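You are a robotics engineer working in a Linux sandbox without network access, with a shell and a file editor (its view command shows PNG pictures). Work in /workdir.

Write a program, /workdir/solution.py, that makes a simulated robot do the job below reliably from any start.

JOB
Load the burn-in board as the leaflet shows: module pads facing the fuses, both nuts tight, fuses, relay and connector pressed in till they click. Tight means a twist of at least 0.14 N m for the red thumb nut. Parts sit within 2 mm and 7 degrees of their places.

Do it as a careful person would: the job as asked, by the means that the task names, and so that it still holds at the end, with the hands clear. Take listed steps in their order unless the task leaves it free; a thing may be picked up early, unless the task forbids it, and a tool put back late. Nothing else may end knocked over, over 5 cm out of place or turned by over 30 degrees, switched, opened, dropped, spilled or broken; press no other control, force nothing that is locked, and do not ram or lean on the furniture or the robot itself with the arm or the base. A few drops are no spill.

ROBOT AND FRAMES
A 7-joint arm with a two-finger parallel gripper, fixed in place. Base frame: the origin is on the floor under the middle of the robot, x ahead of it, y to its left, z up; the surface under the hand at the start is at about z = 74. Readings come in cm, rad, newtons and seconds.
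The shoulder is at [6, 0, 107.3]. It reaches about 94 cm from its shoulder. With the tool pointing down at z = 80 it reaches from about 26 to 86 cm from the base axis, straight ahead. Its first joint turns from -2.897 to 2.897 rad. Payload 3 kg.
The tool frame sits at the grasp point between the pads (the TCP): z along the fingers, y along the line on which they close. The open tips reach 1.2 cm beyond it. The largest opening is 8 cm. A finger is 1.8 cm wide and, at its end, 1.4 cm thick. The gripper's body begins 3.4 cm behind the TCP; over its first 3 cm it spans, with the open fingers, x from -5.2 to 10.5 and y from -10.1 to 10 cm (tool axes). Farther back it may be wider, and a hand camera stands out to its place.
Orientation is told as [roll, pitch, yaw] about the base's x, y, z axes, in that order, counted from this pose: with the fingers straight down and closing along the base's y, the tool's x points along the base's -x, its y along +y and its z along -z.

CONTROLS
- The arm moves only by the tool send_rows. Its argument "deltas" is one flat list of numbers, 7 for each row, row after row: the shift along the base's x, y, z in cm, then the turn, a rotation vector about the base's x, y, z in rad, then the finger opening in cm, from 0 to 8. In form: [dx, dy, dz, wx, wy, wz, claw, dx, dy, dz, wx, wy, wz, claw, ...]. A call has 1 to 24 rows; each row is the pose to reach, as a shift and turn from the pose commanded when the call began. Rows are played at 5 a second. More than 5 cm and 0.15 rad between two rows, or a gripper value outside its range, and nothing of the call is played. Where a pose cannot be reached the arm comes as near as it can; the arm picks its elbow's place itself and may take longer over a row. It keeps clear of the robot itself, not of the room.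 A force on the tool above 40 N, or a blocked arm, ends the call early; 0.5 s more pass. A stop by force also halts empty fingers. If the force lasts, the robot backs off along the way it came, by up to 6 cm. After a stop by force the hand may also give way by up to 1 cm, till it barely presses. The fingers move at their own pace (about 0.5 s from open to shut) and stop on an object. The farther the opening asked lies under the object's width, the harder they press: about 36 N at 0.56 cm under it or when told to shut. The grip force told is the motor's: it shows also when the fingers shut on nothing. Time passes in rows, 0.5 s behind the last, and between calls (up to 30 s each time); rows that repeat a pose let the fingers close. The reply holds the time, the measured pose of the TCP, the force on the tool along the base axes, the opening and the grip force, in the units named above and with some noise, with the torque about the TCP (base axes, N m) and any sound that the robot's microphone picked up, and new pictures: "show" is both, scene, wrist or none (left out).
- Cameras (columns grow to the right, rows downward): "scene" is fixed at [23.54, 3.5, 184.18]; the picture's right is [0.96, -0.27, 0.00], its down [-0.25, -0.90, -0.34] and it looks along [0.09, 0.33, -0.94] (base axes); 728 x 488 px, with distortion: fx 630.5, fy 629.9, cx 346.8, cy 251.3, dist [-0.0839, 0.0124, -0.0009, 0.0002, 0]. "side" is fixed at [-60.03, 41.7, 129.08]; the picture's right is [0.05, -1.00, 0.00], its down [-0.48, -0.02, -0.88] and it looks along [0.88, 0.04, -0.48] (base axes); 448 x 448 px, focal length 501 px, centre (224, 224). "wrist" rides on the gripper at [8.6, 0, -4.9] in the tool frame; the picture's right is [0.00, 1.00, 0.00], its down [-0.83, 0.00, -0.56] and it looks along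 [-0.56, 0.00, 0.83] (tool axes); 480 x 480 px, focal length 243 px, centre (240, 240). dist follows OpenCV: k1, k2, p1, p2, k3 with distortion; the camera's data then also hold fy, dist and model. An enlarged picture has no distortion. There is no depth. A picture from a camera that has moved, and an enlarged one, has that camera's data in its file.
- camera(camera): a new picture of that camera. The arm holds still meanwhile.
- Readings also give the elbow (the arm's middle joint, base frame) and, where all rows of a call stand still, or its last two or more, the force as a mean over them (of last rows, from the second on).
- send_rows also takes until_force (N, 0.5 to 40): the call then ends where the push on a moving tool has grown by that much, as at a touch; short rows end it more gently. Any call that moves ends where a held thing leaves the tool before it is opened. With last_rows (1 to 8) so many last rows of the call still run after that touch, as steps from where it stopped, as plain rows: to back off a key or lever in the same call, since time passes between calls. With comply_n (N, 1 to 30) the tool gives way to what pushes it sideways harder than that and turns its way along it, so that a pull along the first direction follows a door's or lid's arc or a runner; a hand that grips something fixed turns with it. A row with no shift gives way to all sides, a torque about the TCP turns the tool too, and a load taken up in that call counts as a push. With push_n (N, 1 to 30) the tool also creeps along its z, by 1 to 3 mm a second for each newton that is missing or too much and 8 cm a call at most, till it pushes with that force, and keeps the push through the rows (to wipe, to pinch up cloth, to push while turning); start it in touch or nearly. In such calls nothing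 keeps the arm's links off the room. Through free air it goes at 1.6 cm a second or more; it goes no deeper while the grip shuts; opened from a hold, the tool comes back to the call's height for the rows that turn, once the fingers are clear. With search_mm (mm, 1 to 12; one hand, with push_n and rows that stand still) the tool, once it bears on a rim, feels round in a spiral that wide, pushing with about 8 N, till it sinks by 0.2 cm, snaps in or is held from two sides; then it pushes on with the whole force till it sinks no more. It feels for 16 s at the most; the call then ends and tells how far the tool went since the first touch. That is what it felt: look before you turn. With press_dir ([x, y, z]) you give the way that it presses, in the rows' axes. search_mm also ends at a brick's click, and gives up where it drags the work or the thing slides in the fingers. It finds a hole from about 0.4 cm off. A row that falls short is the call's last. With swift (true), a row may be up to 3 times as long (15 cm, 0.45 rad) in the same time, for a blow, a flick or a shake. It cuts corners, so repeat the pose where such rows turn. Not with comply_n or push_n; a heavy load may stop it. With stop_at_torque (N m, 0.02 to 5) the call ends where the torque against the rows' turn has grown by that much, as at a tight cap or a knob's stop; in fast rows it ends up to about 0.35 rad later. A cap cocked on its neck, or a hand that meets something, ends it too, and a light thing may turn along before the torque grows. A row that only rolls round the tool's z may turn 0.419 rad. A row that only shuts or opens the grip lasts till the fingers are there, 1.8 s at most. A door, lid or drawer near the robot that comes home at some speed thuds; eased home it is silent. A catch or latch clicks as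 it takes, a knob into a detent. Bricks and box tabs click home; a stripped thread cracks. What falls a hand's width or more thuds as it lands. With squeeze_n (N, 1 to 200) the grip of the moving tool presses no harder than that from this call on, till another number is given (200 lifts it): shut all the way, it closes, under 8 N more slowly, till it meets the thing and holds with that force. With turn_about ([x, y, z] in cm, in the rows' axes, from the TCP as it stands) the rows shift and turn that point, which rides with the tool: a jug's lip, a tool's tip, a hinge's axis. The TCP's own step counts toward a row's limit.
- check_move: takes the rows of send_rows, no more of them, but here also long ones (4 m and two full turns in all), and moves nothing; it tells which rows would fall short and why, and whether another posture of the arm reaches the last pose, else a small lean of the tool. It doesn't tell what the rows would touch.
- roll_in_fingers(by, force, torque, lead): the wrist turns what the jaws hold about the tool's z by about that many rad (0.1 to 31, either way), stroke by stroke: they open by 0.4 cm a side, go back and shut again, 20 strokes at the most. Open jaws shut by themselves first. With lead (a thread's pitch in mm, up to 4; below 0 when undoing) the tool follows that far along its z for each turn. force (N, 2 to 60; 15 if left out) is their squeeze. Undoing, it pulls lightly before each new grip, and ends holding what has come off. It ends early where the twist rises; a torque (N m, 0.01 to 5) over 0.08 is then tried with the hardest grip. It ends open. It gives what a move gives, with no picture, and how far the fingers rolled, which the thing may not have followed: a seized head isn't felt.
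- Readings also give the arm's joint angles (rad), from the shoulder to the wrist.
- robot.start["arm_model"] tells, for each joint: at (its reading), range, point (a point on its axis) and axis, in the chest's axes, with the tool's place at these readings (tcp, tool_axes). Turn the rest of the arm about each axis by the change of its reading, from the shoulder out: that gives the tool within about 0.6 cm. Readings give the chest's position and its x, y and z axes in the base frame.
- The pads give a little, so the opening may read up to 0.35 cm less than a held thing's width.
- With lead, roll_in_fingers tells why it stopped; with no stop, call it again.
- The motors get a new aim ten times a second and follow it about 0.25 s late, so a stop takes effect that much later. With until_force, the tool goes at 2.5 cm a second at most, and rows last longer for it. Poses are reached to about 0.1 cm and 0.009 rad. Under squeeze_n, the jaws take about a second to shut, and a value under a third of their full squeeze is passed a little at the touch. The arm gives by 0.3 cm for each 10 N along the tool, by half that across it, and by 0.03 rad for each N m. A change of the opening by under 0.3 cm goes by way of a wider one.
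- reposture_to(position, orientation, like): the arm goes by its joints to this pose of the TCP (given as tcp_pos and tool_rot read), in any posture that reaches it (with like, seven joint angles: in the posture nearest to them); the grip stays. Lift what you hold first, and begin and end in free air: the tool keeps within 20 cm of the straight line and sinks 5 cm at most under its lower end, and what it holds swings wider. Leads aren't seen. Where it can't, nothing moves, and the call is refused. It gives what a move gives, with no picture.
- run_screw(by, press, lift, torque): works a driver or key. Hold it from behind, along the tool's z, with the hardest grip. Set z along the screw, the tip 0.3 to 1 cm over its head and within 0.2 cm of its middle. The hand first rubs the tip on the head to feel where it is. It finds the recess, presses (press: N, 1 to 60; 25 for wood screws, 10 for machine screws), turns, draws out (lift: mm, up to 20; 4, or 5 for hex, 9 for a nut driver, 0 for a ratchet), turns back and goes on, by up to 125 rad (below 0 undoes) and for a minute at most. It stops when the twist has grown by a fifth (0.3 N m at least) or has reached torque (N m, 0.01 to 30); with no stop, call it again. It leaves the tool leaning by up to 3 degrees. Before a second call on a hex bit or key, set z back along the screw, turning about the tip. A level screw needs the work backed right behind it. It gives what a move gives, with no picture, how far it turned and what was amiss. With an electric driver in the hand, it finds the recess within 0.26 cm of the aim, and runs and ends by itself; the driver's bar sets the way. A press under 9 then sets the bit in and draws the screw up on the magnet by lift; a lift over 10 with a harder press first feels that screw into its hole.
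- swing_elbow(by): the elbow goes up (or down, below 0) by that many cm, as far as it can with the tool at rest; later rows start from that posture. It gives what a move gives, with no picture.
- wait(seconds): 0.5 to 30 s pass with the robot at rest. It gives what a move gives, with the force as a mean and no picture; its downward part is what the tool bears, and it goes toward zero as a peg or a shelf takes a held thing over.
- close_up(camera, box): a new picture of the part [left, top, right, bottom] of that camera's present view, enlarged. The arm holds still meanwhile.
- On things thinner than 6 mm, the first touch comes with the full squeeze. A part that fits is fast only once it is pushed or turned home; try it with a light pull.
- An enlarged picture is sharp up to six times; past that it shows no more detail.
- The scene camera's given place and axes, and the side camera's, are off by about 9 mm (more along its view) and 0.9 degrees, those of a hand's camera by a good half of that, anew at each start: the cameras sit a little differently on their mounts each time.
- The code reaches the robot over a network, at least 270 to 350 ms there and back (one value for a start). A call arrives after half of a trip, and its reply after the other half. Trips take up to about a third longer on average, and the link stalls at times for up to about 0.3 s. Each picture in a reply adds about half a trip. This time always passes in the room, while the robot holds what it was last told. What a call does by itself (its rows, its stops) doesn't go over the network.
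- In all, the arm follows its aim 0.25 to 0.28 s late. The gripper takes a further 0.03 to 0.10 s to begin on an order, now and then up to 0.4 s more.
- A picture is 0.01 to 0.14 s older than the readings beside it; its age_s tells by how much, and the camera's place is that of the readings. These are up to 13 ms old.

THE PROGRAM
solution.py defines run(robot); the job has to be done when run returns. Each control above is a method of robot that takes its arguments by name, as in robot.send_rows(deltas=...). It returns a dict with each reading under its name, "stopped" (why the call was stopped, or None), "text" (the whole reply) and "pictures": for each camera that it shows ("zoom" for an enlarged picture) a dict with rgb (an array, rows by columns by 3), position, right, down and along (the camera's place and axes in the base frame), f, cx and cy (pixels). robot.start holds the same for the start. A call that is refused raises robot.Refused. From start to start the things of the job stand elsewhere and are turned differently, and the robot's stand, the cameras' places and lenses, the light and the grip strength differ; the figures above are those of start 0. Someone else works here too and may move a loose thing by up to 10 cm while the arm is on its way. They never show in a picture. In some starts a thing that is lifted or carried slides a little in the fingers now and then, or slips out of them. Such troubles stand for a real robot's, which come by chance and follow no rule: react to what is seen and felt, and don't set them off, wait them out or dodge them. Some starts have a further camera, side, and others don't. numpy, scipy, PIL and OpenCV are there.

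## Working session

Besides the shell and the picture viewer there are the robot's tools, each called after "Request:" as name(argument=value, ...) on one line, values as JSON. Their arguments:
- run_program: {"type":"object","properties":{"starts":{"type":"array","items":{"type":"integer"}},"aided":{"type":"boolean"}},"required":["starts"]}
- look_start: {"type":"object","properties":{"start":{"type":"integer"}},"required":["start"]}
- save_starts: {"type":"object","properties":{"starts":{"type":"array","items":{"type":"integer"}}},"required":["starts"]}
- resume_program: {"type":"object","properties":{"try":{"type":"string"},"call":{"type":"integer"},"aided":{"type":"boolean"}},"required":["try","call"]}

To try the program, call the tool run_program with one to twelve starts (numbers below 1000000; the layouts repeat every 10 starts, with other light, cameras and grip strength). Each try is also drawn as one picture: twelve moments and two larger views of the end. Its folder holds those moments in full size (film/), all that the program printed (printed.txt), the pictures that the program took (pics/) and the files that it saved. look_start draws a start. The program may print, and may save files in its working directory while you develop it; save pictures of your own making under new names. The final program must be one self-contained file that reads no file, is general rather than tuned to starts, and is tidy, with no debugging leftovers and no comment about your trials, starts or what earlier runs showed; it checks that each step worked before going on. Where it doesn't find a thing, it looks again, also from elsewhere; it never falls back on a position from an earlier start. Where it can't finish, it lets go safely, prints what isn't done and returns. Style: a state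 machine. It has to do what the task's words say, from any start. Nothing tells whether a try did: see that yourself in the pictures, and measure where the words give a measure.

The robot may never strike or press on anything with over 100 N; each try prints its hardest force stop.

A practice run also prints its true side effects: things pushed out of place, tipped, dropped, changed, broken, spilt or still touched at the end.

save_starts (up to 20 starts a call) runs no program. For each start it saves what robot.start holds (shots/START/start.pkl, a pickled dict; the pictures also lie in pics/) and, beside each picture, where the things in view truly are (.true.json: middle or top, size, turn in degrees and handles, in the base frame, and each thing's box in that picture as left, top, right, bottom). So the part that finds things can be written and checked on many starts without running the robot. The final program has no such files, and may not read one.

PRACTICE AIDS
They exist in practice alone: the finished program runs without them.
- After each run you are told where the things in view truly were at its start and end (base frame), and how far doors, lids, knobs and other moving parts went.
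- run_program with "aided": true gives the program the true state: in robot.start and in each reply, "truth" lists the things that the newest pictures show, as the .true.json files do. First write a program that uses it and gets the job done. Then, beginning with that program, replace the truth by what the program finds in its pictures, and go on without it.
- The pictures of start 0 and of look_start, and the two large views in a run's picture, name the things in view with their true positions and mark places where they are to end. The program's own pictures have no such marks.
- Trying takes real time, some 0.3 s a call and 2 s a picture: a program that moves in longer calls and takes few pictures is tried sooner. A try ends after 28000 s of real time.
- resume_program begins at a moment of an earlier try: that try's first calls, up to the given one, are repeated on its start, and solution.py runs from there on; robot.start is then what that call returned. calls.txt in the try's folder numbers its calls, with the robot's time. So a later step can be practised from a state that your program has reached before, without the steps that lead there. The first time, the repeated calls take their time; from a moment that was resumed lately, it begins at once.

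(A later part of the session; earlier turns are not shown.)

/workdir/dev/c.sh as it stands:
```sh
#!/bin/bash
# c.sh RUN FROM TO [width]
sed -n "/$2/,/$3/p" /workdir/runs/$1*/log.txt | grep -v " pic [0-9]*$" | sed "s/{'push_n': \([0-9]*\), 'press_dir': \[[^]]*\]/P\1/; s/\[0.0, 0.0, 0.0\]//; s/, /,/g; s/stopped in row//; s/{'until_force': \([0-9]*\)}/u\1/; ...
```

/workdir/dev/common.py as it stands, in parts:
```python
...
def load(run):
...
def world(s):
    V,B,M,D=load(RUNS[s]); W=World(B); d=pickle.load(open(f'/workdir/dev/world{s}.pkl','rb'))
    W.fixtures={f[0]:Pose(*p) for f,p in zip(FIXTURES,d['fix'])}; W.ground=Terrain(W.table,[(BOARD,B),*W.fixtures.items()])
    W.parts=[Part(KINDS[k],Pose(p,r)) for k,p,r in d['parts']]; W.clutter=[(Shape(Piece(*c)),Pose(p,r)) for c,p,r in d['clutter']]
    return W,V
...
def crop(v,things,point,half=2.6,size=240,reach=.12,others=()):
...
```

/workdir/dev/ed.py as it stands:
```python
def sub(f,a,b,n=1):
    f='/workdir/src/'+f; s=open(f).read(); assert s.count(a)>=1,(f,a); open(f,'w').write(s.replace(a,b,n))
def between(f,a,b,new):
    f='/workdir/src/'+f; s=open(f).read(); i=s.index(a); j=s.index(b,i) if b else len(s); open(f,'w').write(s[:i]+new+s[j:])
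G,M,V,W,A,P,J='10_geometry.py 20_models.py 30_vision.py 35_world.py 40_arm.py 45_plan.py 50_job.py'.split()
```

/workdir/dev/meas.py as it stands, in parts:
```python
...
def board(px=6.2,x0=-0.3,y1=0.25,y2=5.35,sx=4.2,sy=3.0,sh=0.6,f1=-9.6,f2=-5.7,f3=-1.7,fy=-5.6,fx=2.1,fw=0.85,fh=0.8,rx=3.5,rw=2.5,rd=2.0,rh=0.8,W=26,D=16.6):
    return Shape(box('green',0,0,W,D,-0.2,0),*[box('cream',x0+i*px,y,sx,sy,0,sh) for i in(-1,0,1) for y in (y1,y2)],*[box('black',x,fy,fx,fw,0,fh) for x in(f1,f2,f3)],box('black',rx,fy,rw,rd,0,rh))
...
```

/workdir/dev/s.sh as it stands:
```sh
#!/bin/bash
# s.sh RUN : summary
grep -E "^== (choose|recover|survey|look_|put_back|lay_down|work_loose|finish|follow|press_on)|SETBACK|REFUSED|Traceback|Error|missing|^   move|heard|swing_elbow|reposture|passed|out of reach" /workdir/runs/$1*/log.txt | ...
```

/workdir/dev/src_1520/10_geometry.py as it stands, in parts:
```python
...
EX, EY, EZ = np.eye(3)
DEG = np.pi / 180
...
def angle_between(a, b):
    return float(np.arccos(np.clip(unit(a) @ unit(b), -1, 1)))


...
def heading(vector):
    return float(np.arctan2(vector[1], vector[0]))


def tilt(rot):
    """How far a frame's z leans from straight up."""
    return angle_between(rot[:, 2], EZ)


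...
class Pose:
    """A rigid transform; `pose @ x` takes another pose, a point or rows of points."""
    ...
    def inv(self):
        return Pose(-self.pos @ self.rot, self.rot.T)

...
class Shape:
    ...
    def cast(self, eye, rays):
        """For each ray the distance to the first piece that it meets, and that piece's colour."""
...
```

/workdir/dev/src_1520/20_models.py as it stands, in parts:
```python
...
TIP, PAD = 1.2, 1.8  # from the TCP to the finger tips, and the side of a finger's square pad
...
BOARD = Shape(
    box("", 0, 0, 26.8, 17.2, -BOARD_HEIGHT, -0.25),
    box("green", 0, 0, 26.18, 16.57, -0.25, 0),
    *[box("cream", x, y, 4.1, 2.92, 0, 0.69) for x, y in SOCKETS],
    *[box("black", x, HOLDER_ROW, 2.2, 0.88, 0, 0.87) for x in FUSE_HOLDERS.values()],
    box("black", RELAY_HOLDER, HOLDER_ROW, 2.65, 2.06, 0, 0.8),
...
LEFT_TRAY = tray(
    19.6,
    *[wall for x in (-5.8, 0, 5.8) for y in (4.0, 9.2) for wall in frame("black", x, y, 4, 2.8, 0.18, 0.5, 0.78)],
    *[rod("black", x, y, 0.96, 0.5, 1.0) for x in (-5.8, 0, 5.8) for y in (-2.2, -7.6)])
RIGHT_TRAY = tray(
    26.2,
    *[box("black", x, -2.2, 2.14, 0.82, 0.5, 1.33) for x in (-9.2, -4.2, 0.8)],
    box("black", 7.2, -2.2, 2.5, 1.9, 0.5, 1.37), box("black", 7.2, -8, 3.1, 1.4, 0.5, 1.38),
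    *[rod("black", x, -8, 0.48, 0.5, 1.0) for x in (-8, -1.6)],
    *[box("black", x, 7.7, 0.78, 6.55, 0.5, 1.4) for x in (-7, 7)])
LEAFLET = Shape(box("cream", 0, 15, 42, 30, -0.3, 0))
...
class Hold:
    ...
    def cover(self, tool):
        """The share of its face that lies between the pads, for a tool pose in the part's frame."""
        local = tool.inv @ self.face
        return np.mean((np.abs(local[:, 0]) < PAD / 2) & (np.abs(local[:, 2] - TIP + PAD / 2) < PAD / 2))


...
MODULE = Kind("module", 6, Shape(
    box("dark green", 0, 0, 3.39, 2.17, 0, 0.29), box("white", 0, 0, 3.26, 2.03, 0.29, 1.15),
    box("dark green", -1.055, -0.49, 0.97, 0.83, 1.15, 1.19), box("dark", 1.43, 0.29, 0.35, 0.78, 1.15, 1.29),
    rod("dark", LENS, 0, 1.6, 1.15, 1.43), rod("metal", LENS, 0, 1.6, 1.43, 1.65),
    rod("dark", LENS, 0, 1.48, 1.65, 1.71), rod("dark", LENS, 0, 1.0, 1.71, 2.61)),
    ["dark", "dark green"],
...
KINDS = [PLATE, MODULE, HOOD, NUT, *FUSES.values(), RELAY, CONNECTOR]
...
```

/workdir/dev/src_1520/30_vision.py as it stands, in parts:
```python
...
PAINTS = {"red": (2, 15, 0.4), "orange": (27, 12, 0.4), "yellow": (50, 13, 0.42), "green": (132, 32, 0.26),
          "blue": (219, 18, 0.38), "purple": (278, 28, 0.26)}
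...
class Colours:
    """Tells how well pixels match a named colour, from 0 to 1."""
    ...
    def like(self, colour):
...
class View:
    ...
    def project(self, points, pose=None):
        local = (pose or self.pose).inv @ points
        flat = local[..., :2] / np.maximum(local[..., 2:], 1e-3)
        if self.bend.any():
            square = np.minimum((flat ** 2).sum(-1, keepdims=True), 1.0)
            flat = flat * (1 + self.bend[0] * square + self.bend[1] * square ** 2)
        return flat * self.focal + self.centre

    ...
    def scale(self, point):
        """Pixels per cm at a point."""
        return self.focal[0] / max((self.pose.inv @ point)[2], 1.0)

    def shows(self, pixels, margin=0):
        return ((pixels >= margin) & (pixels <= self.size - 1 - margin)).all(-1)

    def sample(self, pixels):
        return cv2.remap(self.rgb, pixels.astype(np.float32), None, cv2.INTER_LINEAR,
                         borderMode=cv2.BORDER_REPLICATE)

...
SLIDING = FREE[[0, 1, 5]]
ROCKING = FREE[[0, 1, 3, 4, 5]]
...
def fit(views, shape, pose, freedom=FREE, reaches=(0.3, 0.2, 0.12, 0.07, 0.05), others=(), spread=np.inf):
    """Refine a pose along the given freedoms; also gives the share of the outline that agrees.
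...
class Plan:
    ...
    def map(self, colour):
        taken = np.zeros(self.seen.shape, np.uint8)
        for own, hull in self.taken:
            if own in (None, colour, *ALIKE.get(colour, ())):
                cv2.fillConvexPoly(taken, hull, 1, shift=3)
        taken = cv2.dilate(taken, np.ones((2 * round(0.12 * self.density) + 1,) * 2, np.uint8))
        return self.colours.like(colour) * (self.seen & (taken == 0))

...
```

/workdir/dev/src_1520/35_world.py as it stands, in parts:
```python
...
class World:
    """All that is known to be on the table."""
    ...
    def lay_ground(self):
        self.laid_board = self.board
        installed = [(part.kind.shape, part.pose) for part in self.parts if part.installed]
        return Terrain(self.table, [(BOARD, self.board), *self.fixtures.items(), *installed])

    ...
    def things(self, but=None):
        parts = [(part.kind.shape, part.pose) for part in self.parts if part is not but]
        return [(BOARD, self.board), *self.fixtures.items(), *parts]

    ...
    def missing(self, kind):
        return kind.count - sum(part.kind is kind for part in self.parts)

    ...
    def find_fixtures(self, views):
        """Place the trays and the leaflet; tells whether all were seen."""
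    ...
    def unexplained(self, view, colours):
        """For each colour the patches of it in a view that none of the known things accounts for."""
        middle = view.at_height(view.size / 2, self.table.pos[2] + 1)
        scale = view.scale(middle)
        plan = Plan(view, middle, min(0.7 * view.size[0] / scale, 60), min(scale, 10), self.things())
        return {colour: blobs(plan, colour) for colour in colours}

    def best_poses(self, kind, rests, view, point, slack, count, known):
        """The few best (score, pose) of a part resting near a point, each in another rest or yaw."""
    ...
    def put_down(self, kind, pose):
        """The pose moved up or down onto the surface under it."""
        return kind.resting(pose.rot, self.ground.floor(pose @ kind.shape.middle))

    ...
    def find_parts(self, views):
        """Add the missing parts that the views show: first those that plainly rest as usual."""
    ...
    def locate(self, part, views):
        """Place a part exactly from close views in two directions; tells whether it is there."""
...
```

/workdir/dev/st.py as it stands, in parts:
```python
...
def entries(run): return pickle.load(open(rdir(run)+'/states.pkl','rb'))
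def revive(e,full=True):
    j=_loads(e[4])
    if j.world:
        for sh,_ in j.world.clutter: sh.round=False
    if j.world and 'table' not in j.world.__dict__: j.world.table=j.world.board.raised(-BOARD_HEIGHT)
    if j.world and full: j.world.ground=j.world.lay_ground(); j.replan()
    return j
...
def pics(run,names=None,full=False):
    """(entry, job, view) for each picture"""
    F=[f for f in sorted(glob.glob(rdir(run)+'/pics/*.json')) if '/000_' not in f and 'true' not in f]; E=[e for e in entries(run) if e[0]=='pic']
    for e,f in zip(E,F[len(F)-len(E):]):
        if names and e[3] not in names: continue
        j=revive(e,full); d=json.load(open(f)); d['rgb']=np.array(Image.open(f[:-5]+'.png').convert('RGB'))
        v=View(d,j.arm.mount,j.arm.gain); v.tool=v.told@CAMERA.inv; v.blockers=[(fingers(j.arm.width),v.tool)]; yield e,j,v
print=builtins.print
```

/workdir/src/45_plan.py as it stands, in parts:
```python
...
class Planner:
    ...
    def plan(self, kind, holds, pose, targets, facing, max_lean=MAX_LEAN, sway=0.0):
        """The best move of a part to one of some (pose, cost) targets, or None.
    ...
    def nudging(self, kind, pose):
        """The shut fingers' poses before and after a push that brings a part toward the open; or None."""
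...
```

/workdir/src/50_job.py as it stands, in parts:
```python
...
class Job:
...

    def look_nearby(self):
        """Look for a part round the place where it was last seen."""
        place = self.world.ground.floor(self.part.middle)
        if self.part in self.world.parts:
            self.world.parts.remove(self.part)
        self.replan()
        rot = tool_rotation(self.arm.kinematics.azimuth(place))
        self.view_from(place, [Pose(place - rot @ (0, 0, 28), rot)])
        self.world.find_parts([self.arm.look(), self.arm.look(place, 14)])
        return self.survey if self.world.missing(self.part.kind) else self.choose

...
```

View /workdir/pics/a.png

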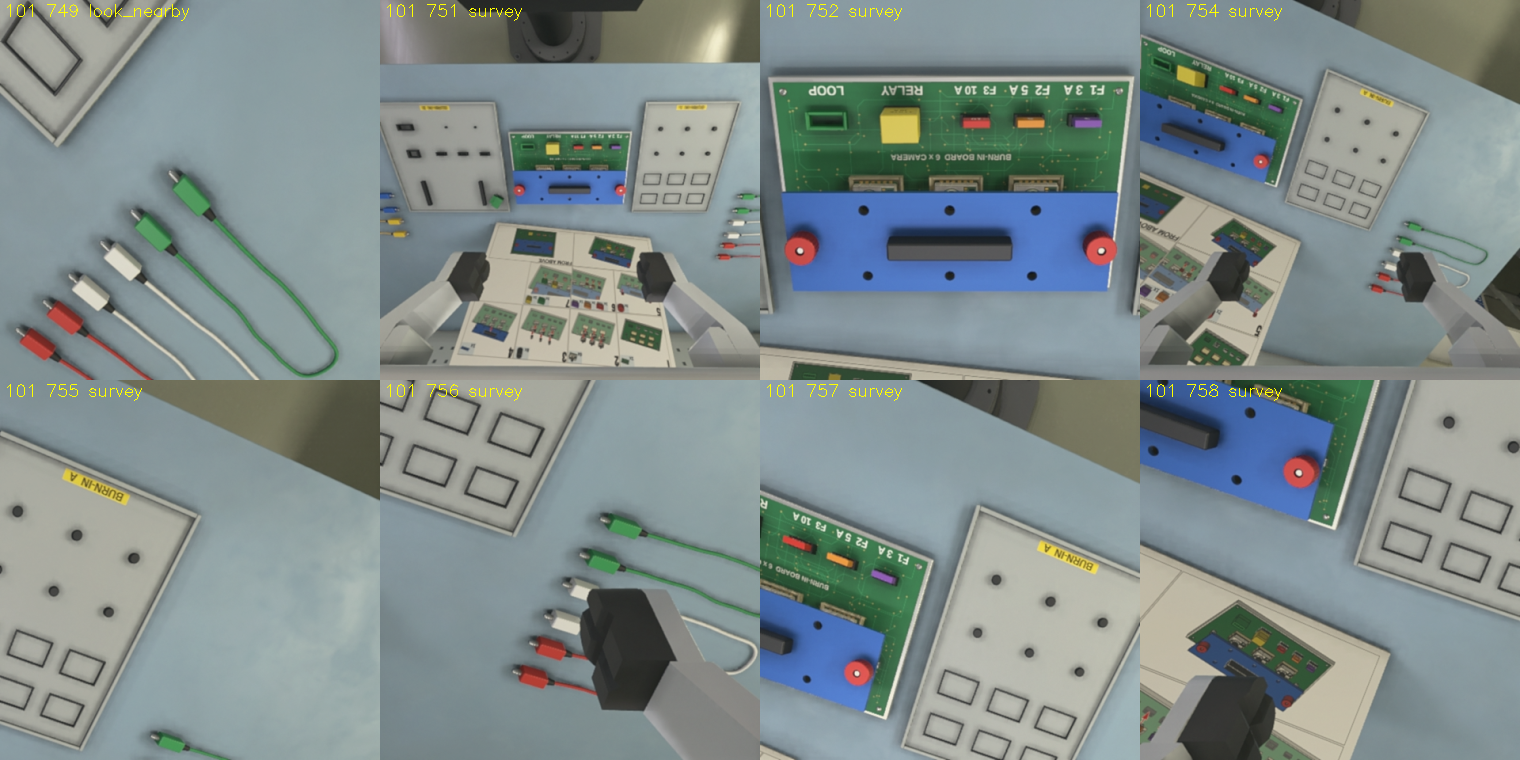

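```bash
cd /workdir/dev && cat > t74.py <<'E'
from st import *
run=sys.argv[1]; kind=[k for k in KINDS if k.name==sys.argv[2]][0]; at=np.array(eval(sys.argv[3])); ims=[]
for rng in sys.argv[4:]:
    lo,hi=map(int,rng.split(':'))
    L=[(e,j,v) for e,j,v in pics(run,['survey','look_nearby']) if lo<=e[1]<=hi]
    j=revive([e for e in entries(run) if e[0]=='state' and e[1]>=hi][0]); W=j.world; B=W.board
    W.parts=[p for p in W.parts if p.kind is not kind or p.installed]; P=B@at
    for e,_,v in L:
        if v.wide or not v.shows(v.project(P),10): continue
        pa=[p for c,ps in W.unexplained(v,kind.cues).items() for p in ps if np.linalg.norm((p.middle-P)[:2])<3]
        print(e[1],'patches',[(round(p.area,1)) for p in pa],'scale',round(v.scale(P),1))
        best=None
        for p in pa[:1]:
            for score,pose in W.best_poses(kind,kind.rests,v,p.middle,.8+.5*kind.shape.radius,3,W.things()):
                out=[]
                for fr in (SLIDING,ROCKING):
                    q,share=fit([v],kind.shape,W.put_down(kind,pose),fr,(.5,.25,.12),W.things()); out.append(round(share,2))
                    if best is None or share>best[0]: best=(share,q)
                print('    ',round(score,2),(B.inv@pose@kind.shape.middle).round(1),round(tilt(pose.rot)/DEG),out)
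        ims.append(crop(v,[(kind.shape,best[1])] if best else [],P,3.5,300))
ims=ims[:10]; ims+=[ims[0]*0]*(-len(ims)%5)
cv2.imwrite('/workdir/pics/a.png',np.vstack([np.hstack(ims[i:i+5]) for i in range(0,len(ims),5)])[...,::-1])
E
python3 t74.py 039_start101 connector "(18.5,7.7,0)" 15:33 749:764 764:779 779:794
```

```text
31 patches [4.5] scale 14.1
     0.41 [18.3  8.3  0.4] 180 [0.78, 0.96]
     0.41 [18.6  8.1 -0.3] 90 [0.53, 0.94]
     0.35 [18.5  8.1 -0.3] 90 [0.24, 0.6]
761 patches [2.1, 0.6] scale 11.7
     0.37 [18.4  8.1 -0.3] 90 [0.95, 0.91]
     0.34 [18.9  7.7  0.6] 90 [0.49, 0.56]
     0.33 [18.9  7.7  0.6] 90 [0.56, 0.59]
762 patches [2.2, 0.7] scale 14.4
     0.39 [18.4  8.1 -0.3] 90 [0.98, 1.0]
     0.36 [18.9  7.6  0.6] 90 [0.51, 0.53]
     0.34 [18.8  7.8  0.6] 90 [0.42, 0.44]
776 patches [0.6] scale 11.3
     0.28 [18.2  8.3  0.4] 180 [0.59, 0.86]
     0.27 [17.9  7.7  0.6] 90 [0.53, 0.76]
     0.25 [18.4  8.1 -0.3] 90 [0.57, 0.72]
777 patches [1.0] scale 14.0
     0.29 [18.1  8.3  0.4] 180 [0.72, 0.84]
     0.28 [18.4  8.1 -0.3] 90 [0.74, 0.81]
     0.28 [17.9  7.8  0.6] 90 [0.38, 0.77]
792 patches [0.3] scale 14.1
     0.31 [18.   8.2  0.4] 180 [0.68, 0.92]
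     0.3 [18.4  8.  -0.3] 90 [0.51, 0.94]
     0.26 [18.3  8.1 -0.3] 90 [0.27, 0.56]
```

View /workdir/pics/a.png

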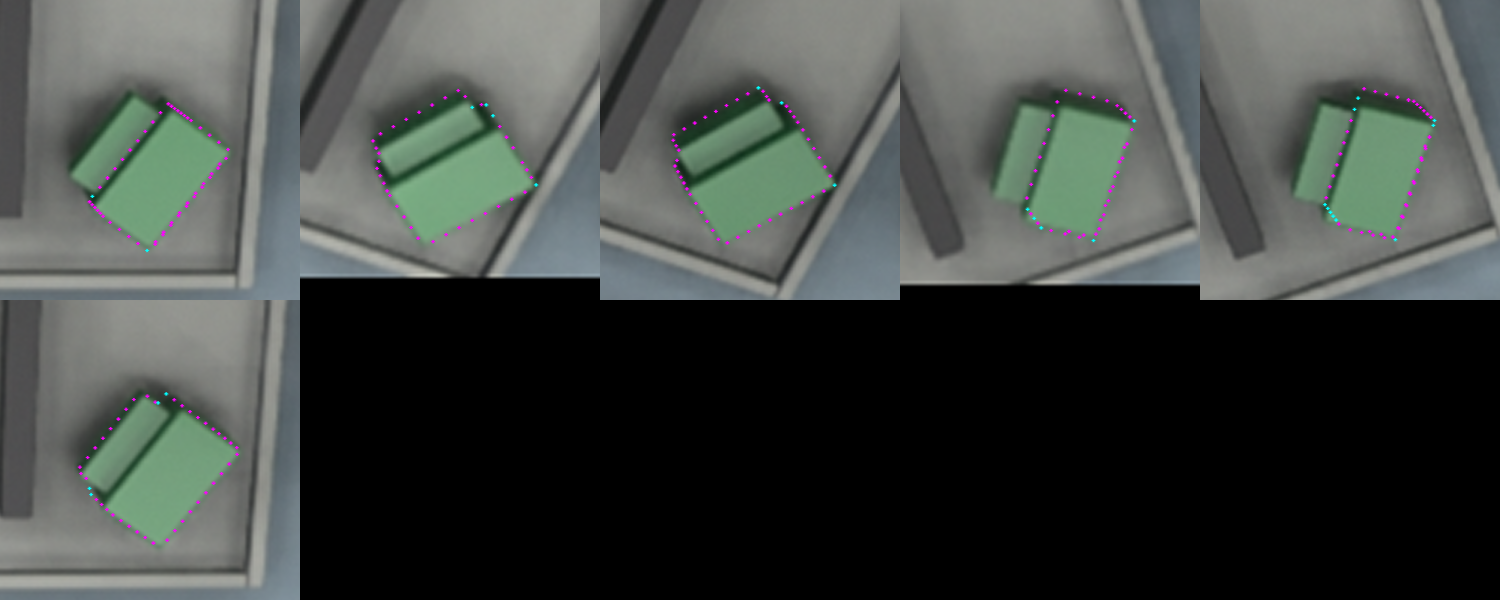

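```bash
cd /workdir/dev && cat > t75.py <<'E'
from st import *
import collections
runs=[f'039_start{s}' for s in range(100,110)]+[f'038_start{s}' for s in (50,51,52,53,55,56)]+['037_start44','037_start47','036_start78']
R=collections.defaultdict(list)
for run in runs:
    E=entries(run); picks=[e for e in E if e[0]=='state' and e[3]=='pick']
    pk={e[1]:e for e in picks}; S=collections.defaultdict(list)
    for e,j,v in pics(run,['inspect']):
        nxt=[c for c in pk if 0<=c-e[1]<=3]
        if not nxt or j.part.kind is MODULE: continue
        p=revive(pk[min(nxt)],False).part; k=p.kind; col=k.cues[0]
        u=v.project(p.middle); h=k.shape.radius*v.scale(p.middle)
        g=np.stack(np.meshgrid(np.linspace(-h,h,24),np.linspace(-h,h,24)),-1).reshape(-1,2)+u; g=g[v.shows(g)]
        ok=np.ones(len(g),bool)
        for d in((5,0),(-5,0),(0,5),(0,-5)): ok&=v.cast([(k.shape,p.pose),*v.blockers],g+d)[1]==col
        if ok.sum()<10: continue
        C=Colours(v.sample(g[ok][None])[0]); S[col].append((np.percentile(C.saturation,25),np.median(C.hue),C.like(col).mean(),np.percentile(C.value,75)))
    print(run[4:],' '.join(f"{c[:3]} s{min(x[0] for x in s):.2f} h{np.median([x[1] for x in s]):.0f} L{min(x[2] for x in s):.2f} v{max(x[3] for x in s):.0f}|" for c,s in sorted(S.items())),flush=True)
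E
python3 t75.py
```

```text
start100 bla s0.04 h161 L0.66 v56| blu s0.47 h219 L0.95 v157| red s0.33 h3 L0.71 v184|
start101 bla s0.05 h155 L0.57 v57| blu s0.44 h220 L0.91 v172| ora s0.33 h29 L0.46 v221| pur s0.29 h274 L0.79 v146| red s0.39 h3 L0.00 v177| yel s0.53 h52 L0.86 v178|
start102 bla s0.04 h169 L0.61 v60| blu s0.46 h219 L0.95 v143| gre s0.38 h130 L0.99 v132| ora s0.51 h29 L0.81 v191| pur s0.12 h274 L0.54 v146| red s0.40 h3 L0.00 v177| yel s0.39 h51 L0.73 v179|
start103 bla s0.03 h162 L0.64 v63| blu s0.43 h220 L0.88 v145| gre s0.29 h136 L0.84 v127| ora s0.55 h29 L0.90 v180| pur s0.28 h275 L0.80 v154| red s0.39 h3 L0.74 v185| yel s0.45 h52 L0.79 v191|
start104 bla s0.04 h156 L0.61 v66| blu s0.46 h219 L0.93 v142| gre s0.30 h133 L0.84 v132| ora s0.48 h30 L0.83 v216| pur s0.32 h274 L0.83 v157| red s0.34 h3 L0.74 v187| yel s0.56 h52 L0.91 v188|
start105 
start106 bla s0.03 h169 L0.58 v60| blu s0.46 h219 L0.91 v151| gre s0.31 h133 L0.85 v140| ora s0.56 h28 L0.85 v193| pur s0.28 h274 L0.76 v173| red s0.39 h2 L0.74 v206| yel s0.51 h51 L0.91 v183|
start107 bla s0.04 h166 L0.66 v57|
start108 bla s0.04 h142 L0.58 v66|
start109 bla s0.03 h158 L0.64 v60| blu s0.46 h220 L0.96 v171| pur s0.33 h274 L0.82 v156| red s0.41 h3 L0.74 v175|Traceback (most recent call last):
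  File "/workdir/dev/t75.py", line 11, in <module>
    p=revive(pk[min(nxt)],False).part; k=p.kind; col=k.cues[0]
      ~~~~~~^^^^^^^^^^^^^^^^^^^^
  File "/workdir/dev/st.py", line 8, in revive
    j=_loads(e[4])
  File "<string>", line 26, in _loads
  File "<string>", line 22, in persistent_load
  File "<string>", line 8, in _back
IndexError: tuple index out of range
```

```bash
cd /workdir/dev && cat t67.py t68.py; python3 - <<'E'
from st import *
for run in ('039_start101','039_start103','039_start104','039_start106','039_start109'):
    e,j,v=next(x for x in pics(run,['calibrate']) if x[0][1]>9)
    e2=[e for e in entries(run) if e[0]=='state' and e[3]=='choose'][0]; J=revive(e2,False); W=J.world
    for e,j,v in pics(run,['survey']):
        g=np.stack(np.meshgrid(np.arange(4,476,3),np.arange(4,476,3)),-1).reshape(-1,2).astype(float)
        out=[]
        for name,things in (('sock',[(BOARD,W.board)]),('leaf',[(LEAFLET,W.fixtures[LEAFLET])])):
            c=v.cast(things+v.blockers,g)[1]=='cream'
            if c.sum()>50:
                C=Colours(v.sample(g[c][None])[0]); out.append((name,np.percentile(C.hue,[25,50,75]).round(),np.percentile(C.saturation,[50,75,90]).round(2)))
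        d,c=v.cast([(RIGHT_TRAY,W.fixtures[RIGHT_TRAY]),(LEFT_TRAY,W.fixtures[LEFT_TRAY])],g); c=np.isfinite(d)&(c=='')
        C=Colours(v.sample(g[c][None])[0]); out.append(('tray',np.percentile(C.hue,[25,50,75]).round(),np.percentile(C.saturation,[50,75,90]).round(2)))
        print(run[4:],*out); break
E
```

```text
# regression of hood/module locate + find for colour variants
from st import *
import copy
var=sys.argv[1]
_like=Colours.like
def like(self,c):
    r=_like(self,c)
    if c=='black' and var!='0':
        wv=self.warmth/(self.value+10)
        if var=='1': r=r*(1-ramp(wv,-.06,-.11)*ramp(self.value,30,60))
        if var=='2': r=r*(1-.6*ramp(wv,-.05,-.11))
        if var=='3': r=r*(1-.7*ramp(wv,-.05,-.11)*ramp(self.value,25,50))
    return r
Colours.like=like
R=['036_start78','037_start44','037_start47']+[f'038_start{s}' for s in (50,51,52,53,55,56)]
sh=[];df=[]
for run in R:
    E=entries(run); picks=[(e[1],revive(e,False)) for e in E if e[0]=='state' and e[3]=='pick']
    L=[(e,j,v) for e,j,v in pics(run,['inspect']) if j.part.kind is HOOD]
    for (e0,j0,v0),(e,j,v) in zip(L[::2],L[1::2]):
        j.world.ground=j.world.lay_ground(); p=j.part
        ok=j.world.locate(p,[v0,v]); nxt=[q for n,q in picks if 0<=n-e[1]<=1]
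        s=fit([v0,v],HOOD.shape,p.pose,FREE,(.1,),j.world.things(but=p))[1]
        if nxt and ok: sh.append(s); df.append(HOOD.difference(p.pose,nxt[0].part.pose)[0])
        else: print(run,e[1],ok,bool(nxt),round(s,2),(j.world.board.inv@p.middle).round(2))
print(var,'n',len(sh),'share',np.percentile(sh,[0,10,50]).round(2),'diff',np.percentile(df,[50,90,100]).round(3))
# regression of find_parts on recorded surveys / look_nearby
from st import *
import itertools
var=sys.argv[1]
_like=Colours.like
def like(self,c):
    r=_like(self,c)
    if c=='black' and var!='0':
        wv=self.warmth/(self.value+10); r=r*(1-float(var)*ramp(wv,-.05,-.11))
    return r
Colours.like=like
M={}
_s=World.sightings
def s(self,*a):
    for m,p in _s(self,*a):
        p.merit=m; p.pas=(a[2],len(a[3])); yield m,p
World.sightings=s
R=sys.argv[2:] or ['036_start78','037_start44','037_start47']+[f'038_start{s}' for s in (50,51,52,53,55,56)]
for run in R:
    G=[]; last=None
    for e,j,v in pics(run,['survey']):
        if last is None or j.surveys!=last: G.append([])
        last=j.surveys; G[-1].append((e,j,v))
    for g in G[:1]+(G[2:6] if '51' in run else []):
        views=[v for _,_,v in g]; W=g[-1][1].world; W.find_fixtures(views); W.parts=[p for p in W.parts if p.installed]; W.find_parts(views)
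        print(run,g[0][0][1],'missing',[k.name for k in KINDS if W.missing(k)],sorted((round(p.merit,2),*(W.board.inv@p.middle)[:2].round(0).tolist()) for p in W.loose(HOOD)))
start101 ('sock', array([47., 48., 49.]), array([0.2 , 0.21, 0.23])) ('leaf', array([45., 48., 73.]), array([0.12, 0.16, 0.22])) ('tray', array([65., 71., 84.]), array([0.05, 0.07, 0.15]))
start103 ('sock', array([47., 48., 52.]), array([0.21, 0.23, 0.28])) ('leaf', array([43., 46., 70.]), array([0.12, 0.16, 0.21])) ('tray', array([60., 68., 76.]), array([0.04, 0.07, 0.1 ]))
start104 ('sock', array([47., 48., 49.]), array([0.22, 0.24, 0.25])) ('leaf', array([44., 46., 73.]), array([0.1 , 0.15, 0.2 ])) ('tray', array([68., 75., 85.]), array([0.04, 0.06, 0.08]))
start106 ('sock', array([45., 47., 48.]), array([0.22, 0.23, 0.25])) ('leaf', array([38., 41., 73.]), array([0.11, 0.16, 0.23])) ('tray', array([61., 65., 71.]), array([0.04, 0.06, 0.07]))
start109 ('sock', array([45., 46., 47.]), array([0.21, 0.23, 0.25])) ('leaf', array([39., 41., 61.]), array([0.1 , 0.15, 0.22])) ('tray', array([61., 63., 70.]), array([0.04, 0.06, 0.11]))
```

```bash
cd /workdir/dev && cat > t68.py <<'E'
# regression of find_parts on recorded first surveys: python3 t68.py old|new runs...
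from st import *
if sys.argv[1]=='old': PAINTS.update({"red": (2, 15, 0.4), "orange": (27, 12, 0.4), "yellow": (50, 13, 0.42), "green": (132, 32, 0.26),"blue": (219, 18, 0.38), "purple": (278, 28, 0.26)})
_s=World.sightings
ALL=[]
def s(self,*a):
    for m,p in _s(self,*a):
        p.merit=m; ALL.append(p); yield m,p
World.sightings=s
R=sys.argv[2:] or [f'039_start{s}' for s in range(100,110)]
for run in R:
    L=int(run[-1]); ref=[(KINDS[k],Pose(p,r)) for k,p,r in pickle.load(open(f'world{L}.pkl','rb'))['parts']]
    g=[]
    for e,j,v in pics(run,['survey']):
        if j.surveys>1: break
        g.append((e,j,v))
    ALL.clear(); views=[v for _,_,v in g]; W=g[-1][1].world; W.find_fixtures(views); W.parts=[]; W.find_parts(views)
    true=lambda p: any(k is p.kind and np.linalg.norm((q@k.shape.middle-p.middle)[:2])<2 for k,q in ref)
    f=lambda p:f"{p.kind.name[:3]}{p.merit:.2f}"
    false={}
    for p in ALL:
        if not true(p) and p.merit>.3: false[p.kind.name]=max(false.get(p.kind.name,p),p,key=lambda p:p.merit)
    print(run[4:],'missing',[k.name for k in KINDS if W.missing(k)],'WRONG',[(f(p),*(W.board.inv@p.middle)[:2].round(0).tolist()) for p in W.parts if not true(p)],'low',[f(p) for p in W.parts if p.merit<.7 and p.kind is not MODULE],'false',[f(p) for p in false.values()],flush=True)
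E
cat > e1.py <<'E'
from ed import *
between(V,'PAINTS = {','ALIKE','''PAINTS = {"red": (2, 15, 0.29), "orange": (27, 12, 0.32), "yellow": (50, 13, 0.39), "green": (132, 32, 0.18),
          "blue": (219, 18, 0.35), "purple": (278, 28, 0.17)}
''')
E
PYTHONPATH=. python3 e1.py; (python3 t68.py old > /tmp/o.txt &  python3 t68.py new > /tmp/n.txt; wait); cat /tmp/o.txt; echo; cat /tmp/n.txt
```

```text
start100 missing [] WRONG [] low [] false ['mod0.33', 'hoo0.43']
start101 missing [] WRONG [('con0.63', -44.0, 11.0)] low ['pur0.68', 'rel0.65', 'con0.63'] false ['hoo0.42', 'mod0.31', 'con0.63']
start102 missing [] WRONG [] low [] false ['hoo0.39']
start103 missing [] WRONG [] low ['red0.60'] false ['hoo0.32', 'mod0.32', 'red0.34']
start104 missing [] WRONG [] low ['hoo0.70'] false ['mod0.32', 'hoo0.33', 'red0.30']
start105 missing [] WRONG [('hoo1.00', -33.0, -8.0), ('hoo0.94', -24.0, -16.0), ('mod0.85', -33.0, -19.0), ('mod0.78', -41.0, -15.0)] low ['rel0.69'] false ['mod0.85', 'hoo1.00', 'red0.33']
start106 missing [] WRONG [] low [] false ['hoo0.44']
start107 missing [] WRONG [('rel0.93', 30.0, -13.0)] low ['con0.66'] false ['hoo0.39', 'rel0.93']
start108 missing [] WRONG [] low ['con0.66', 'hoo0.63'] false ['red0.33']
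start109 missing [] WRONG [] low ['con0.70', 'hoo0.69', 'hoo0.64'] false ['hoo0.36', 'mod0.34']

start100 missing [] WRONG [] low [] false ['mod0.33', 'hoo0.43']
start101 missing [] WRONG [] low ['rel0.63'] false ['red0.35', 'hoo0.42', 'mod0.31', 'con0.47']
start102 missing [] WRONG [] low [] false ['hoo0.39', 'red0.32']
start103 missing [] WRONG [] low ['red0.63'] false ['hoo0.32', 'red0.32', 'mod0.31']
start104 missing [] WRONG [] low ['hoo0.70'] false ['mod0.32', 'hoo0.33', 'red0.31']
start105 missing [] WRONG [('hoo1.00', -33.0, -8.0), ('hoo0.94', -24.0, -16.0), ('mod0.86', -33.0, -19.0), ('mod0.81', -41.0, -15.0)] low ['rel0.68', 'con0.66'] false ['mod0.86', 'hoo1.00', 'red0.34']
start106 missing [] WRONG [] low [] false ['hoo0.44']
start107 missing [] WRONG [('rel0.97', 30.0, -13.0)] low ['con0.70'] false ['hoo0.39', 'rel0.97']
start108 missing [] WRONG [] low ['con0.65', 'hoo0.63'] false ['red0.32']
start109 missing [] WRONG [] low ['hoo0.69', 'hoo0.64'] false ['hoo0.36', 'mod0.34']
```

```bash
cd /workdir/dev && ./s.sh 039_start103 | sed -n '/orange/,$p' | head -14; cat > t76.py <<'E'
from st import *
import time
ims=[]
for a in sys.argv[1:]:
    run,c=a.split(':'); c=int(c)
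    L=[(e,j,v) for e,j,v in pics(run,['inspect'],False) if c<=e[1]<=c+5][:2]
    j=L[-1][1]; j.world.ground=j.world.lay_ground(); views=[v for _,_,v in L]; p=j.part; B=j.world.board
    print(a,p.kind.name,j.world.locate(p,views),(B.inv@p.middle).round(2),'tilt',round(tilt(p.pose.rot)/DEG),'axes',(B.rot.T@p.pose.rot).T.round(2).tolist()); t=time.time()
    ims+=[crop(v,[(p.kind.shape,p.pose)],p.middle,p.kind.shape.radius+2,380) for v in views]
    m=j.plan(p,True)
    if m: print('  move',j.onward.__name__,round(m.cost,2),[round(angle_between((q@m.grasp).rot[:,2],-EZ)/DEG) for q in (p.pose,m.target)],round(m.hold.width,2),round(m.hold.cover(m.grasp)*m.hold.area,2),round(time.time()-t,1))
    t=time.time(); s=j.planner.nudging(p.kind,p.pose)
    print('  nudge',s and [(B.inv@q@(0,0,TIP)).round(2) for q in s],s and round(heading((B.inv@s[0]).rot[:,0])/DEG),round(time.time()-t,1))
ims+=[ims[0]*0]*(-len(ims)%4)
cv2.imwrite('/workdir/pics/a.png',np.vstack([np.hstack(ims[i:i+4]) for i in range(0,len(ims),4)])[...,::-1])
E
grep -E "^== inspect.*orange" ../runs/039_start103/log.txt | head -3;  grep -E "^== inspect.*nut" ../runs/039_start100/log.txt | head -8; grep -E "^== inspect.*hood" ../runs/039_start106/log.txt | tail -12 | head -5
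```

```text
== recover @644 orange fuse w1245
== look_nearby @645 orange fuse w1246
== choose @648 orange fuse w1250
 SETBACK no room to take the part
== recover @652 orange fuse w1270
== look_nearby @654 orange fuse w1277
== choose @657 orange fuse w1279
 SETBACK no room to take the part
== recover @661 orange fuse w1299
== look_nearby @663 orange fuse w1308
== choose @666 orange fuse w1310
 SETBACK no room to take the part
== recover @670 orange fuse w1332
== look_nearby @672 orange fuse w1341
== inspect @635 orange fuse w1236
== inspect @648 orange fuse w1250
== inspect @657 orange fuse w1279
== inspect @374 nut 1 w586
== inspect @414 nut 2 w766
== inspect @431 nut 2 w786
== inspect @440 nut 2 w809
== inspect @449 nut 2 w833
== inspect @458 nut 2 w857
== inspect @467 nut 2 w882
== inspect @476 nut 2 w903
== inspect @180 hood 1 w262
== inspect @202 hood 2 w303
== inspect @222 hood 3 w334
== inspect @241 hood 4 w365
== inspect @262 hood 5 w397
```

```bash
cd /workdir/dev && grep -E "^== inspect.*hood|SETB" ../runs/039_start106/log.txt | sed -n 5,12p; python3 t76.py 039_start103:635 039_start103:648 039_start100:431 039_start106:300
```

```text
== inspect @241 hood 4 w365
== inspect @262 hood 5 w397
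== inspect @282 hood 6 w434
   SETBACK the part has slipped out of the fingers
== inspect @300 hood 6 w454
   SETBACK no room to take the part
== inspect @309 hood 6 w470
   SETBACK no room to take the part
039_start103:635 orange fuse True [16.55  0.14 -0.35] tilt 100 axes [[-0.68, -0.7, 0.2], [-0.26, -0.02, -0.97], [0.68, -0.71, -0.17]]
  move lay_down 2.48 [12, 9] 1.89 0.17 0.4
  nudge [array([15.78, -2.77, -0.3 ]), array([16.24, -1.03, -0.3 ])] 165 0.1
039_start103:648 orange fuse True [14.57 -0.09 -1.19] tilt 90 axes [[-0.17, -0.99, -0.0], [0.0, 0.0, -1.0], [0.99, -0.17, 0.0]]
  nudge None None 1.3
039_start100:431 nut True [ 0.03 15.22 -0.31] tilt 90 axes [[0.7, -0.71, 0.0], [-0.0, -0.0, 1.0], [-0.71, -0.7, -0.0]]
  nudge None None 5.3
039_start106:300 hood True [-0.96  2.83  0.75] tilt 90 axes [[0.99, 0.12, 0.0], [0.0, -0.0, 1.0], [0.12, -0.99, -0.0]]
  nudge None None 0.9
```

View /workdir/pics/a.png

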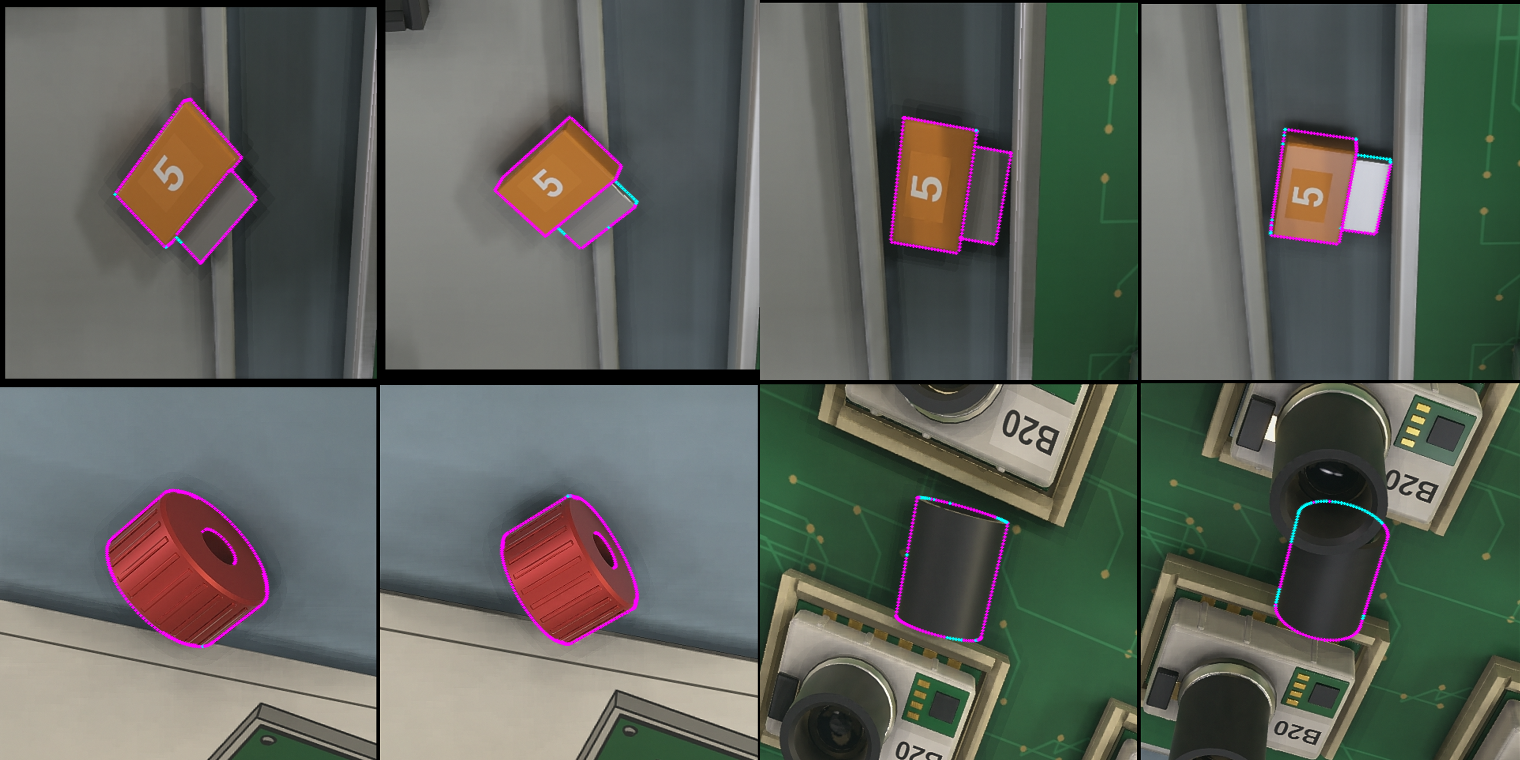

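```bash
cd /workdir/dev && ./c.sh 039_start103 "inspect @635" "choose @648" 170; grep -h -B1 -A14 "move lay_down cost [2-9]" ../runs/039_start10*/log.txt ../runs/038*/log.txt | grep -E "move|squeeze|SETB|== pick" | cut -c1-130 | sed 's/ tool .*//; s/-> .* w /w /' | paste -sd' ' | sed 's/ *move/\nmove/g; s/  */ /g' | cut -c1-200; grep -h -A14 "^== nudge" ../runs/039_start10*/log.txt | grep -E "u|SETB" | grep -v "no room" | grep "until_force': 3" | cut -c1-200 | head
```

```text
== inspect @635 orange fuse w1236
 636 t1112 r8 [26.71,12.82,1.68] -> [17.02,7.17,10.08] F [-0.1,0.1,-0.8] w 7.97 
 638 t1114 r3 [-0.43,-6.98,-0.98] -> [16.48,0.23,9.14] F [-0.9,0.6,-0.4] w 7.97 
 part [16.55,0.14,-0.34] tilt 100.8 share 0.84 
 move lay_down cost 2.66 lean [15,1] area 0.03 tool [16.55,0.05,0.8] [47.99,-11.79,-0.09]
== pick @639 orange fuse w1241
 640 t1119 r16 [0.08,-0.16,-5.34] yaw 1.6 -> [16.55,0.11,3.77] F [-0.6,-0.0,0.2] w 3.16 
 641 t1120 r2 [-0.0,-0.02,-1.49] -> [16.5,0.07,2.32] F [-0.4,-0.0,-1.1] w 3.16 
 642 t1122 r3 [0.0,0.0,-1.23] u4 -> [16.56,0.09,1.09] F [-0.1,-0.1,-1.0] w 3.16 
 643 t1123 r2 [0.0,0.0,-0.35] u3 -> [16.56,0.09,0.74] F [-0.6,-0.2,0.0] w 3.16 
 644 t1126 r1 {'squeeze_n': 8} -> [16.55,0.09,0.73] F [0.0,-0.1,0.0] w 0.0 
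 SETBACK the fingers closed to 0.00 cm,not on the part
 > orange fuse: the fingers closed to 0.00 cm,not on the part
== recover @644 orange fuse w1245
 645 t1128 r6 [0.0,0.0,4.0] u10 -> [16.55,0.04,4.75] F [0.8,-0.3,0.0] w 0.0 
== look_nearby @645 orange fuse w1246
 646 t1132 r15 [-0.0,0.09,22.33] yaw -1.6 -> [16.51,0.02,26.99] F [-0.8,-0.2,-0.2] w 7.99 
== choose @648 orange fuse w1250

move lay_down cost 4.69 lean [42, 30] area 0.23 == pick @156 module 6 w248 161 t271 r1 [0.0, 0.0, 0.0] {'squeeze_n': 8} w 3.16
move lay_down cost 5.48 lean [49, 30] area 0.75 == pick @175 module 6 w272 181 t311 r1 [0.0, 0.0, 0.0] {'squeeze_n': 200} w 3.3
move lay_down cost 4.01 lean [18, 30] area 0.46 == pick @375 nut 2 w735 381 t656 r1 [0.0, 0.0, 0.0] {'squeeze_n': 200} w 2.11
move lay_down cost 5.92 lean [22, 37] area 0.39 == pick @410 nut 2 w780 415 t714 r1 [0.0, 0.0, 0.0] {'squeeze_n': 200} w 2.04
move lay_down cost 4.22 lean [45, 30] area 0.46 == pick @323 nut 1 w487 328 t503 r1 [0.0, 0.0, 0.0] {'squeeze_n': 200} w 2.06
move lay_down cost 5.03 lean [42, 30] area 0.56 == pick @376 nut 2 w705 382 t622 r1 [0.0, 0.0, 0.0] {'squeeze_n': 200} w 2.04
move lay_down cost 4.71 lean [15, 34] area 0.4 == pick @414 nut 2 w762 419 t680 r1 [0.0, 0.0, 0.0] {'squeeze_n': 200} w 2.1
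move lay_down cost 2.96 lean [0, 0] area 0.31 == pick @513 purple fuse w1099 518 t880 r1 [0.0, 0.0, 0.0] {'squeeze_n': 8} w 2.15
move lay_down cost 2.28 lean [0, 0] area 0.26 == pick @544 purple fuse w1138 550 t932 r1 [0.0, 0.0, 0.0] {'squeeze_n': 200} w 0.39
move lay_down cost 4.14 lean [36, 30] area 0.09 == pick @560 purple fuse w1161 565 t962 r1 [0.0, 0.0, 0.0] {'squeeze_n': 8} w 1.84
move lay_down cost 2.4 lean [0, 0] area 0.52 == pick @612 orange fuse w1248 619 t1048 r1 [0.0, 0.0, 0.0] {'squeeze_n': 8} w 1.84
move lay_down cost 5.02 lean [48, 36] area 1.13 == pick @733 relay w1422 738 t1228 r1 [0.0, 0.0, 0.0] {'squeeze_n': 200} w 1.93
move lay_down cost 5.04 lean [39, 31] area 0.53 == pick @275 hood 5 w444 280 t459 r1 [0.0, 0.0, 0.0] {'squeeze_n': 200} w 1.35
move lay_down cost 4.97 lean [45, 30] area 0.5 == pick @311 hood 6 w485 316 t519 r1 [0.0, 0.0, 0.0] {'squeeze_n': 200} w 1.39
move lay_down cost 4.93 lean [51, 30] area 0.41 == pick @440 nut 2 w817 446 t768 r1 [0.0, 0.0, 0.0] {'squeeze_n': 200} w 2.04
move lay_down cost 4.05 lean [51, 30] area 0.54 == pick @476 nut 2 w863 481 t826 r1 [0.0, 0.0, 0.0] {'squeeze_n': 200} w 2.03
move lay_down cost 4.93 lean [51, 30] area 0.41 == pick @506 nut 2 w900 512 t882 r1 [0.0, 0.0, 0.0] {'squeeze_n': 200} w 2.04
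move lay_down cost 2.66 lean [15, 1] area 0.03 == pick @639 orange fuse w1241 644 t1126 r1 [0.0, 0.0, 0.0] {'squeeze_n': 8} w 0.0 SETBACK the fingers closed to 0.00 cm, not on the part
move lay_down cost 4.4 lean [15, 30] area 0.47 == pick @706 red fuse w1446 711 t1315 r1 [0.0, 0.0, 0.0] {'squeeze_n': 8} w 1.81
move lay_down cost 4.06 lean [51, 30] area 0.41 == pick @412 nut 2 w752 418 t696 r1 [0.0, 0.0, 0.0] {'squeeze_n': 200} w 2.11
move lay_down cost 5.02 lean [42, 30] area 0.56 == pick @429 nut 2 w776 434 t727 r1 [0.0, 0.0, 0.0] {'squeeze_n': 200} w 2.07
move lay_down cost 3.11 lean [0, 0] area 0.18 == pick @615 orange fuse w1141 620 t1064 r1 [0.0, 0.0, 0.0] {'squeeze_n': 8} w 2.21
move lay_down cost 4.41 lean [36, 51] area 0.7 == pick @722 connector w1337 728 t1245 r1 [0.0, 0.0, 0.0] {'squeeze_n': 200} w 2.93
move lay_down cost 5.01 lean [36, 51] area 0.94 == pick @743 connector w1366 748 t1288 r1 [0.0, 0.0, 0.0] {'squeeze_n': 200} w 2.95
move lay_down cost 3.04 lean [33, 2] area 0.17 == pick @777 connector w1403 783 t1350 r1 [0.0, 0.0, 0.0] {'squeeze_n': 8} w 2.57
move lay_down cost 4.91 lean [51, 36] area 0.74 == pick @794 connector w1426 800 t1379 r1 [0.0, 0.0, 0.0] {'squeeze_n': 200} w 2.93
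move lay_down cost 7.1 lean [27, 27] area 0.3 == pick @163 module 5 w273 169 t290 r1 [0.0, 0.0, 0.0] {'squeeze_n': 200} w 0.84
move lay_down cost 3.28 lean [6, 6] area 0.2 == pick @536 purple fuse w1148 543 t943 r1 [0.0, 0.0, 0.0] {'squeeze_n': 8} w 1.85
move lay_down cost 3.06 lean [0, 0] area 0.21 == pick @624 red fuse w1285 630 t1073 r1 [0.0, 0.0, 0.0] {'squeeze_n': 8} w 2.17
move lay_down cost 5.06 lean [54, 33] area 0.72 == pick @729 connector w1438 737 t1235 r1 [0.0, 0.0, 0.0] {'squeeze_n': 200} w 1.36
move lay_down cost 5.46 lean [49, 30] area 0.82 == pick @174 module 6 w253 179 t289 r1 [0.0, 0.0, 0.0] {'squeeze_n': 200} w 3.33
move lay_down cost 4.17 lean [1, 24] area 1.1 == pick @164 module 6 w226 170 t256 r1 [0.0, 0.0, 0.0] {'squeeze_n': 200} w 3.3
move lay_down cost 3.73 lean [51, 30] area 0.41 == pick @357 nut 1 w571 365 t579 r1 [0.0, 0.0, 0.0] {'squeeze_n': 200} w 2.06
move lay_down cost 5.0 lean [42, 30] area 0.41 == pick @431 nut 2 w794 437 t733 r1 [0.0, 0.0, 0.0] {'squeeze_n': 200} w 2.05
move lay_down cost 3.67 lean [54, 30] area 0.63 == pick @467 nut 2 w838 472 t789 r1 [0.0, 0.0, 0.0] {'squeeze_n': 200} w 2.05
move lay_down cost 5.0 lean [42, 30] area 0.41 == pick @483 nut 2 w861 488 t822 r1 [0.0, 0.0, 0.0] {'squeeze_n': 200} w 2.07
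move lay_down cost 2.0 lean [15, 15] area 0.23 == pick @598 purple fuse w1198 605 t1038 r1 [0.0, 0.0, 0.0] {'squeeze_n': 200} w 1.8
move lay_down cost 2.33 lean [0, 0] area 0.52 == pick @494 purple fuse w1034
move lay_down cost 3.63 lean [0, 16] area 0.12 == pick @207 module 6 w386
move lay_down cost 5.44 lean [52, 30] area 0.82 == pick @224 module 6 w424
move lay_down cost 5.63 lean [36, 30] area 0.55 == pick @357 hood 6 w655
move lay_down cost 9.5 lean [39, 31] area 0.29 == pick @216 module 6 w370 SETBACK the fingers closed to 0.01 cm, not on the part 222 t380 r1 [0.0, 0.0, 0.0] {'squeeze_n': 200} w 0.01
move lay_down cost 5.04 lean [39, 31] area 0.53 == pick @306 hood 5 w439
move lay_down cost 5.0 lean [36, 34] area 0.53 == pick @363 hood 6 w538
move lay_down cost 5.52 lean [40, 31] area 0.72 == pick @125 module 4 w189
move lay_down cost 7.1 lean [27, 27] area 0.3 == pick @181 module 6 w283
move lay_down cost 5.24 lean [30, 54] area 1.15 == pick @721 relay w1527
move lay_down cost 2.35 lean [0, 0] area 0.11 == pick @760 relay w1578
move lay_down cost 5.24 lean [30, 54] area 1.15 == pick @793 relay w1623
   255 t440 r2 [0.0, 0.0, -0.28] {'until_force': 3} -> [-2.76, 2.97, 2.4] F [-0.8, 0.4, -0.5] w 0.0  
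   256 t442 r9 [3.3, -0.0, 0.0] {'until_force': 3} -> [0.69, 3.05, 2.48] F [0.2, 0.1, -0.3] w 0.0  
```

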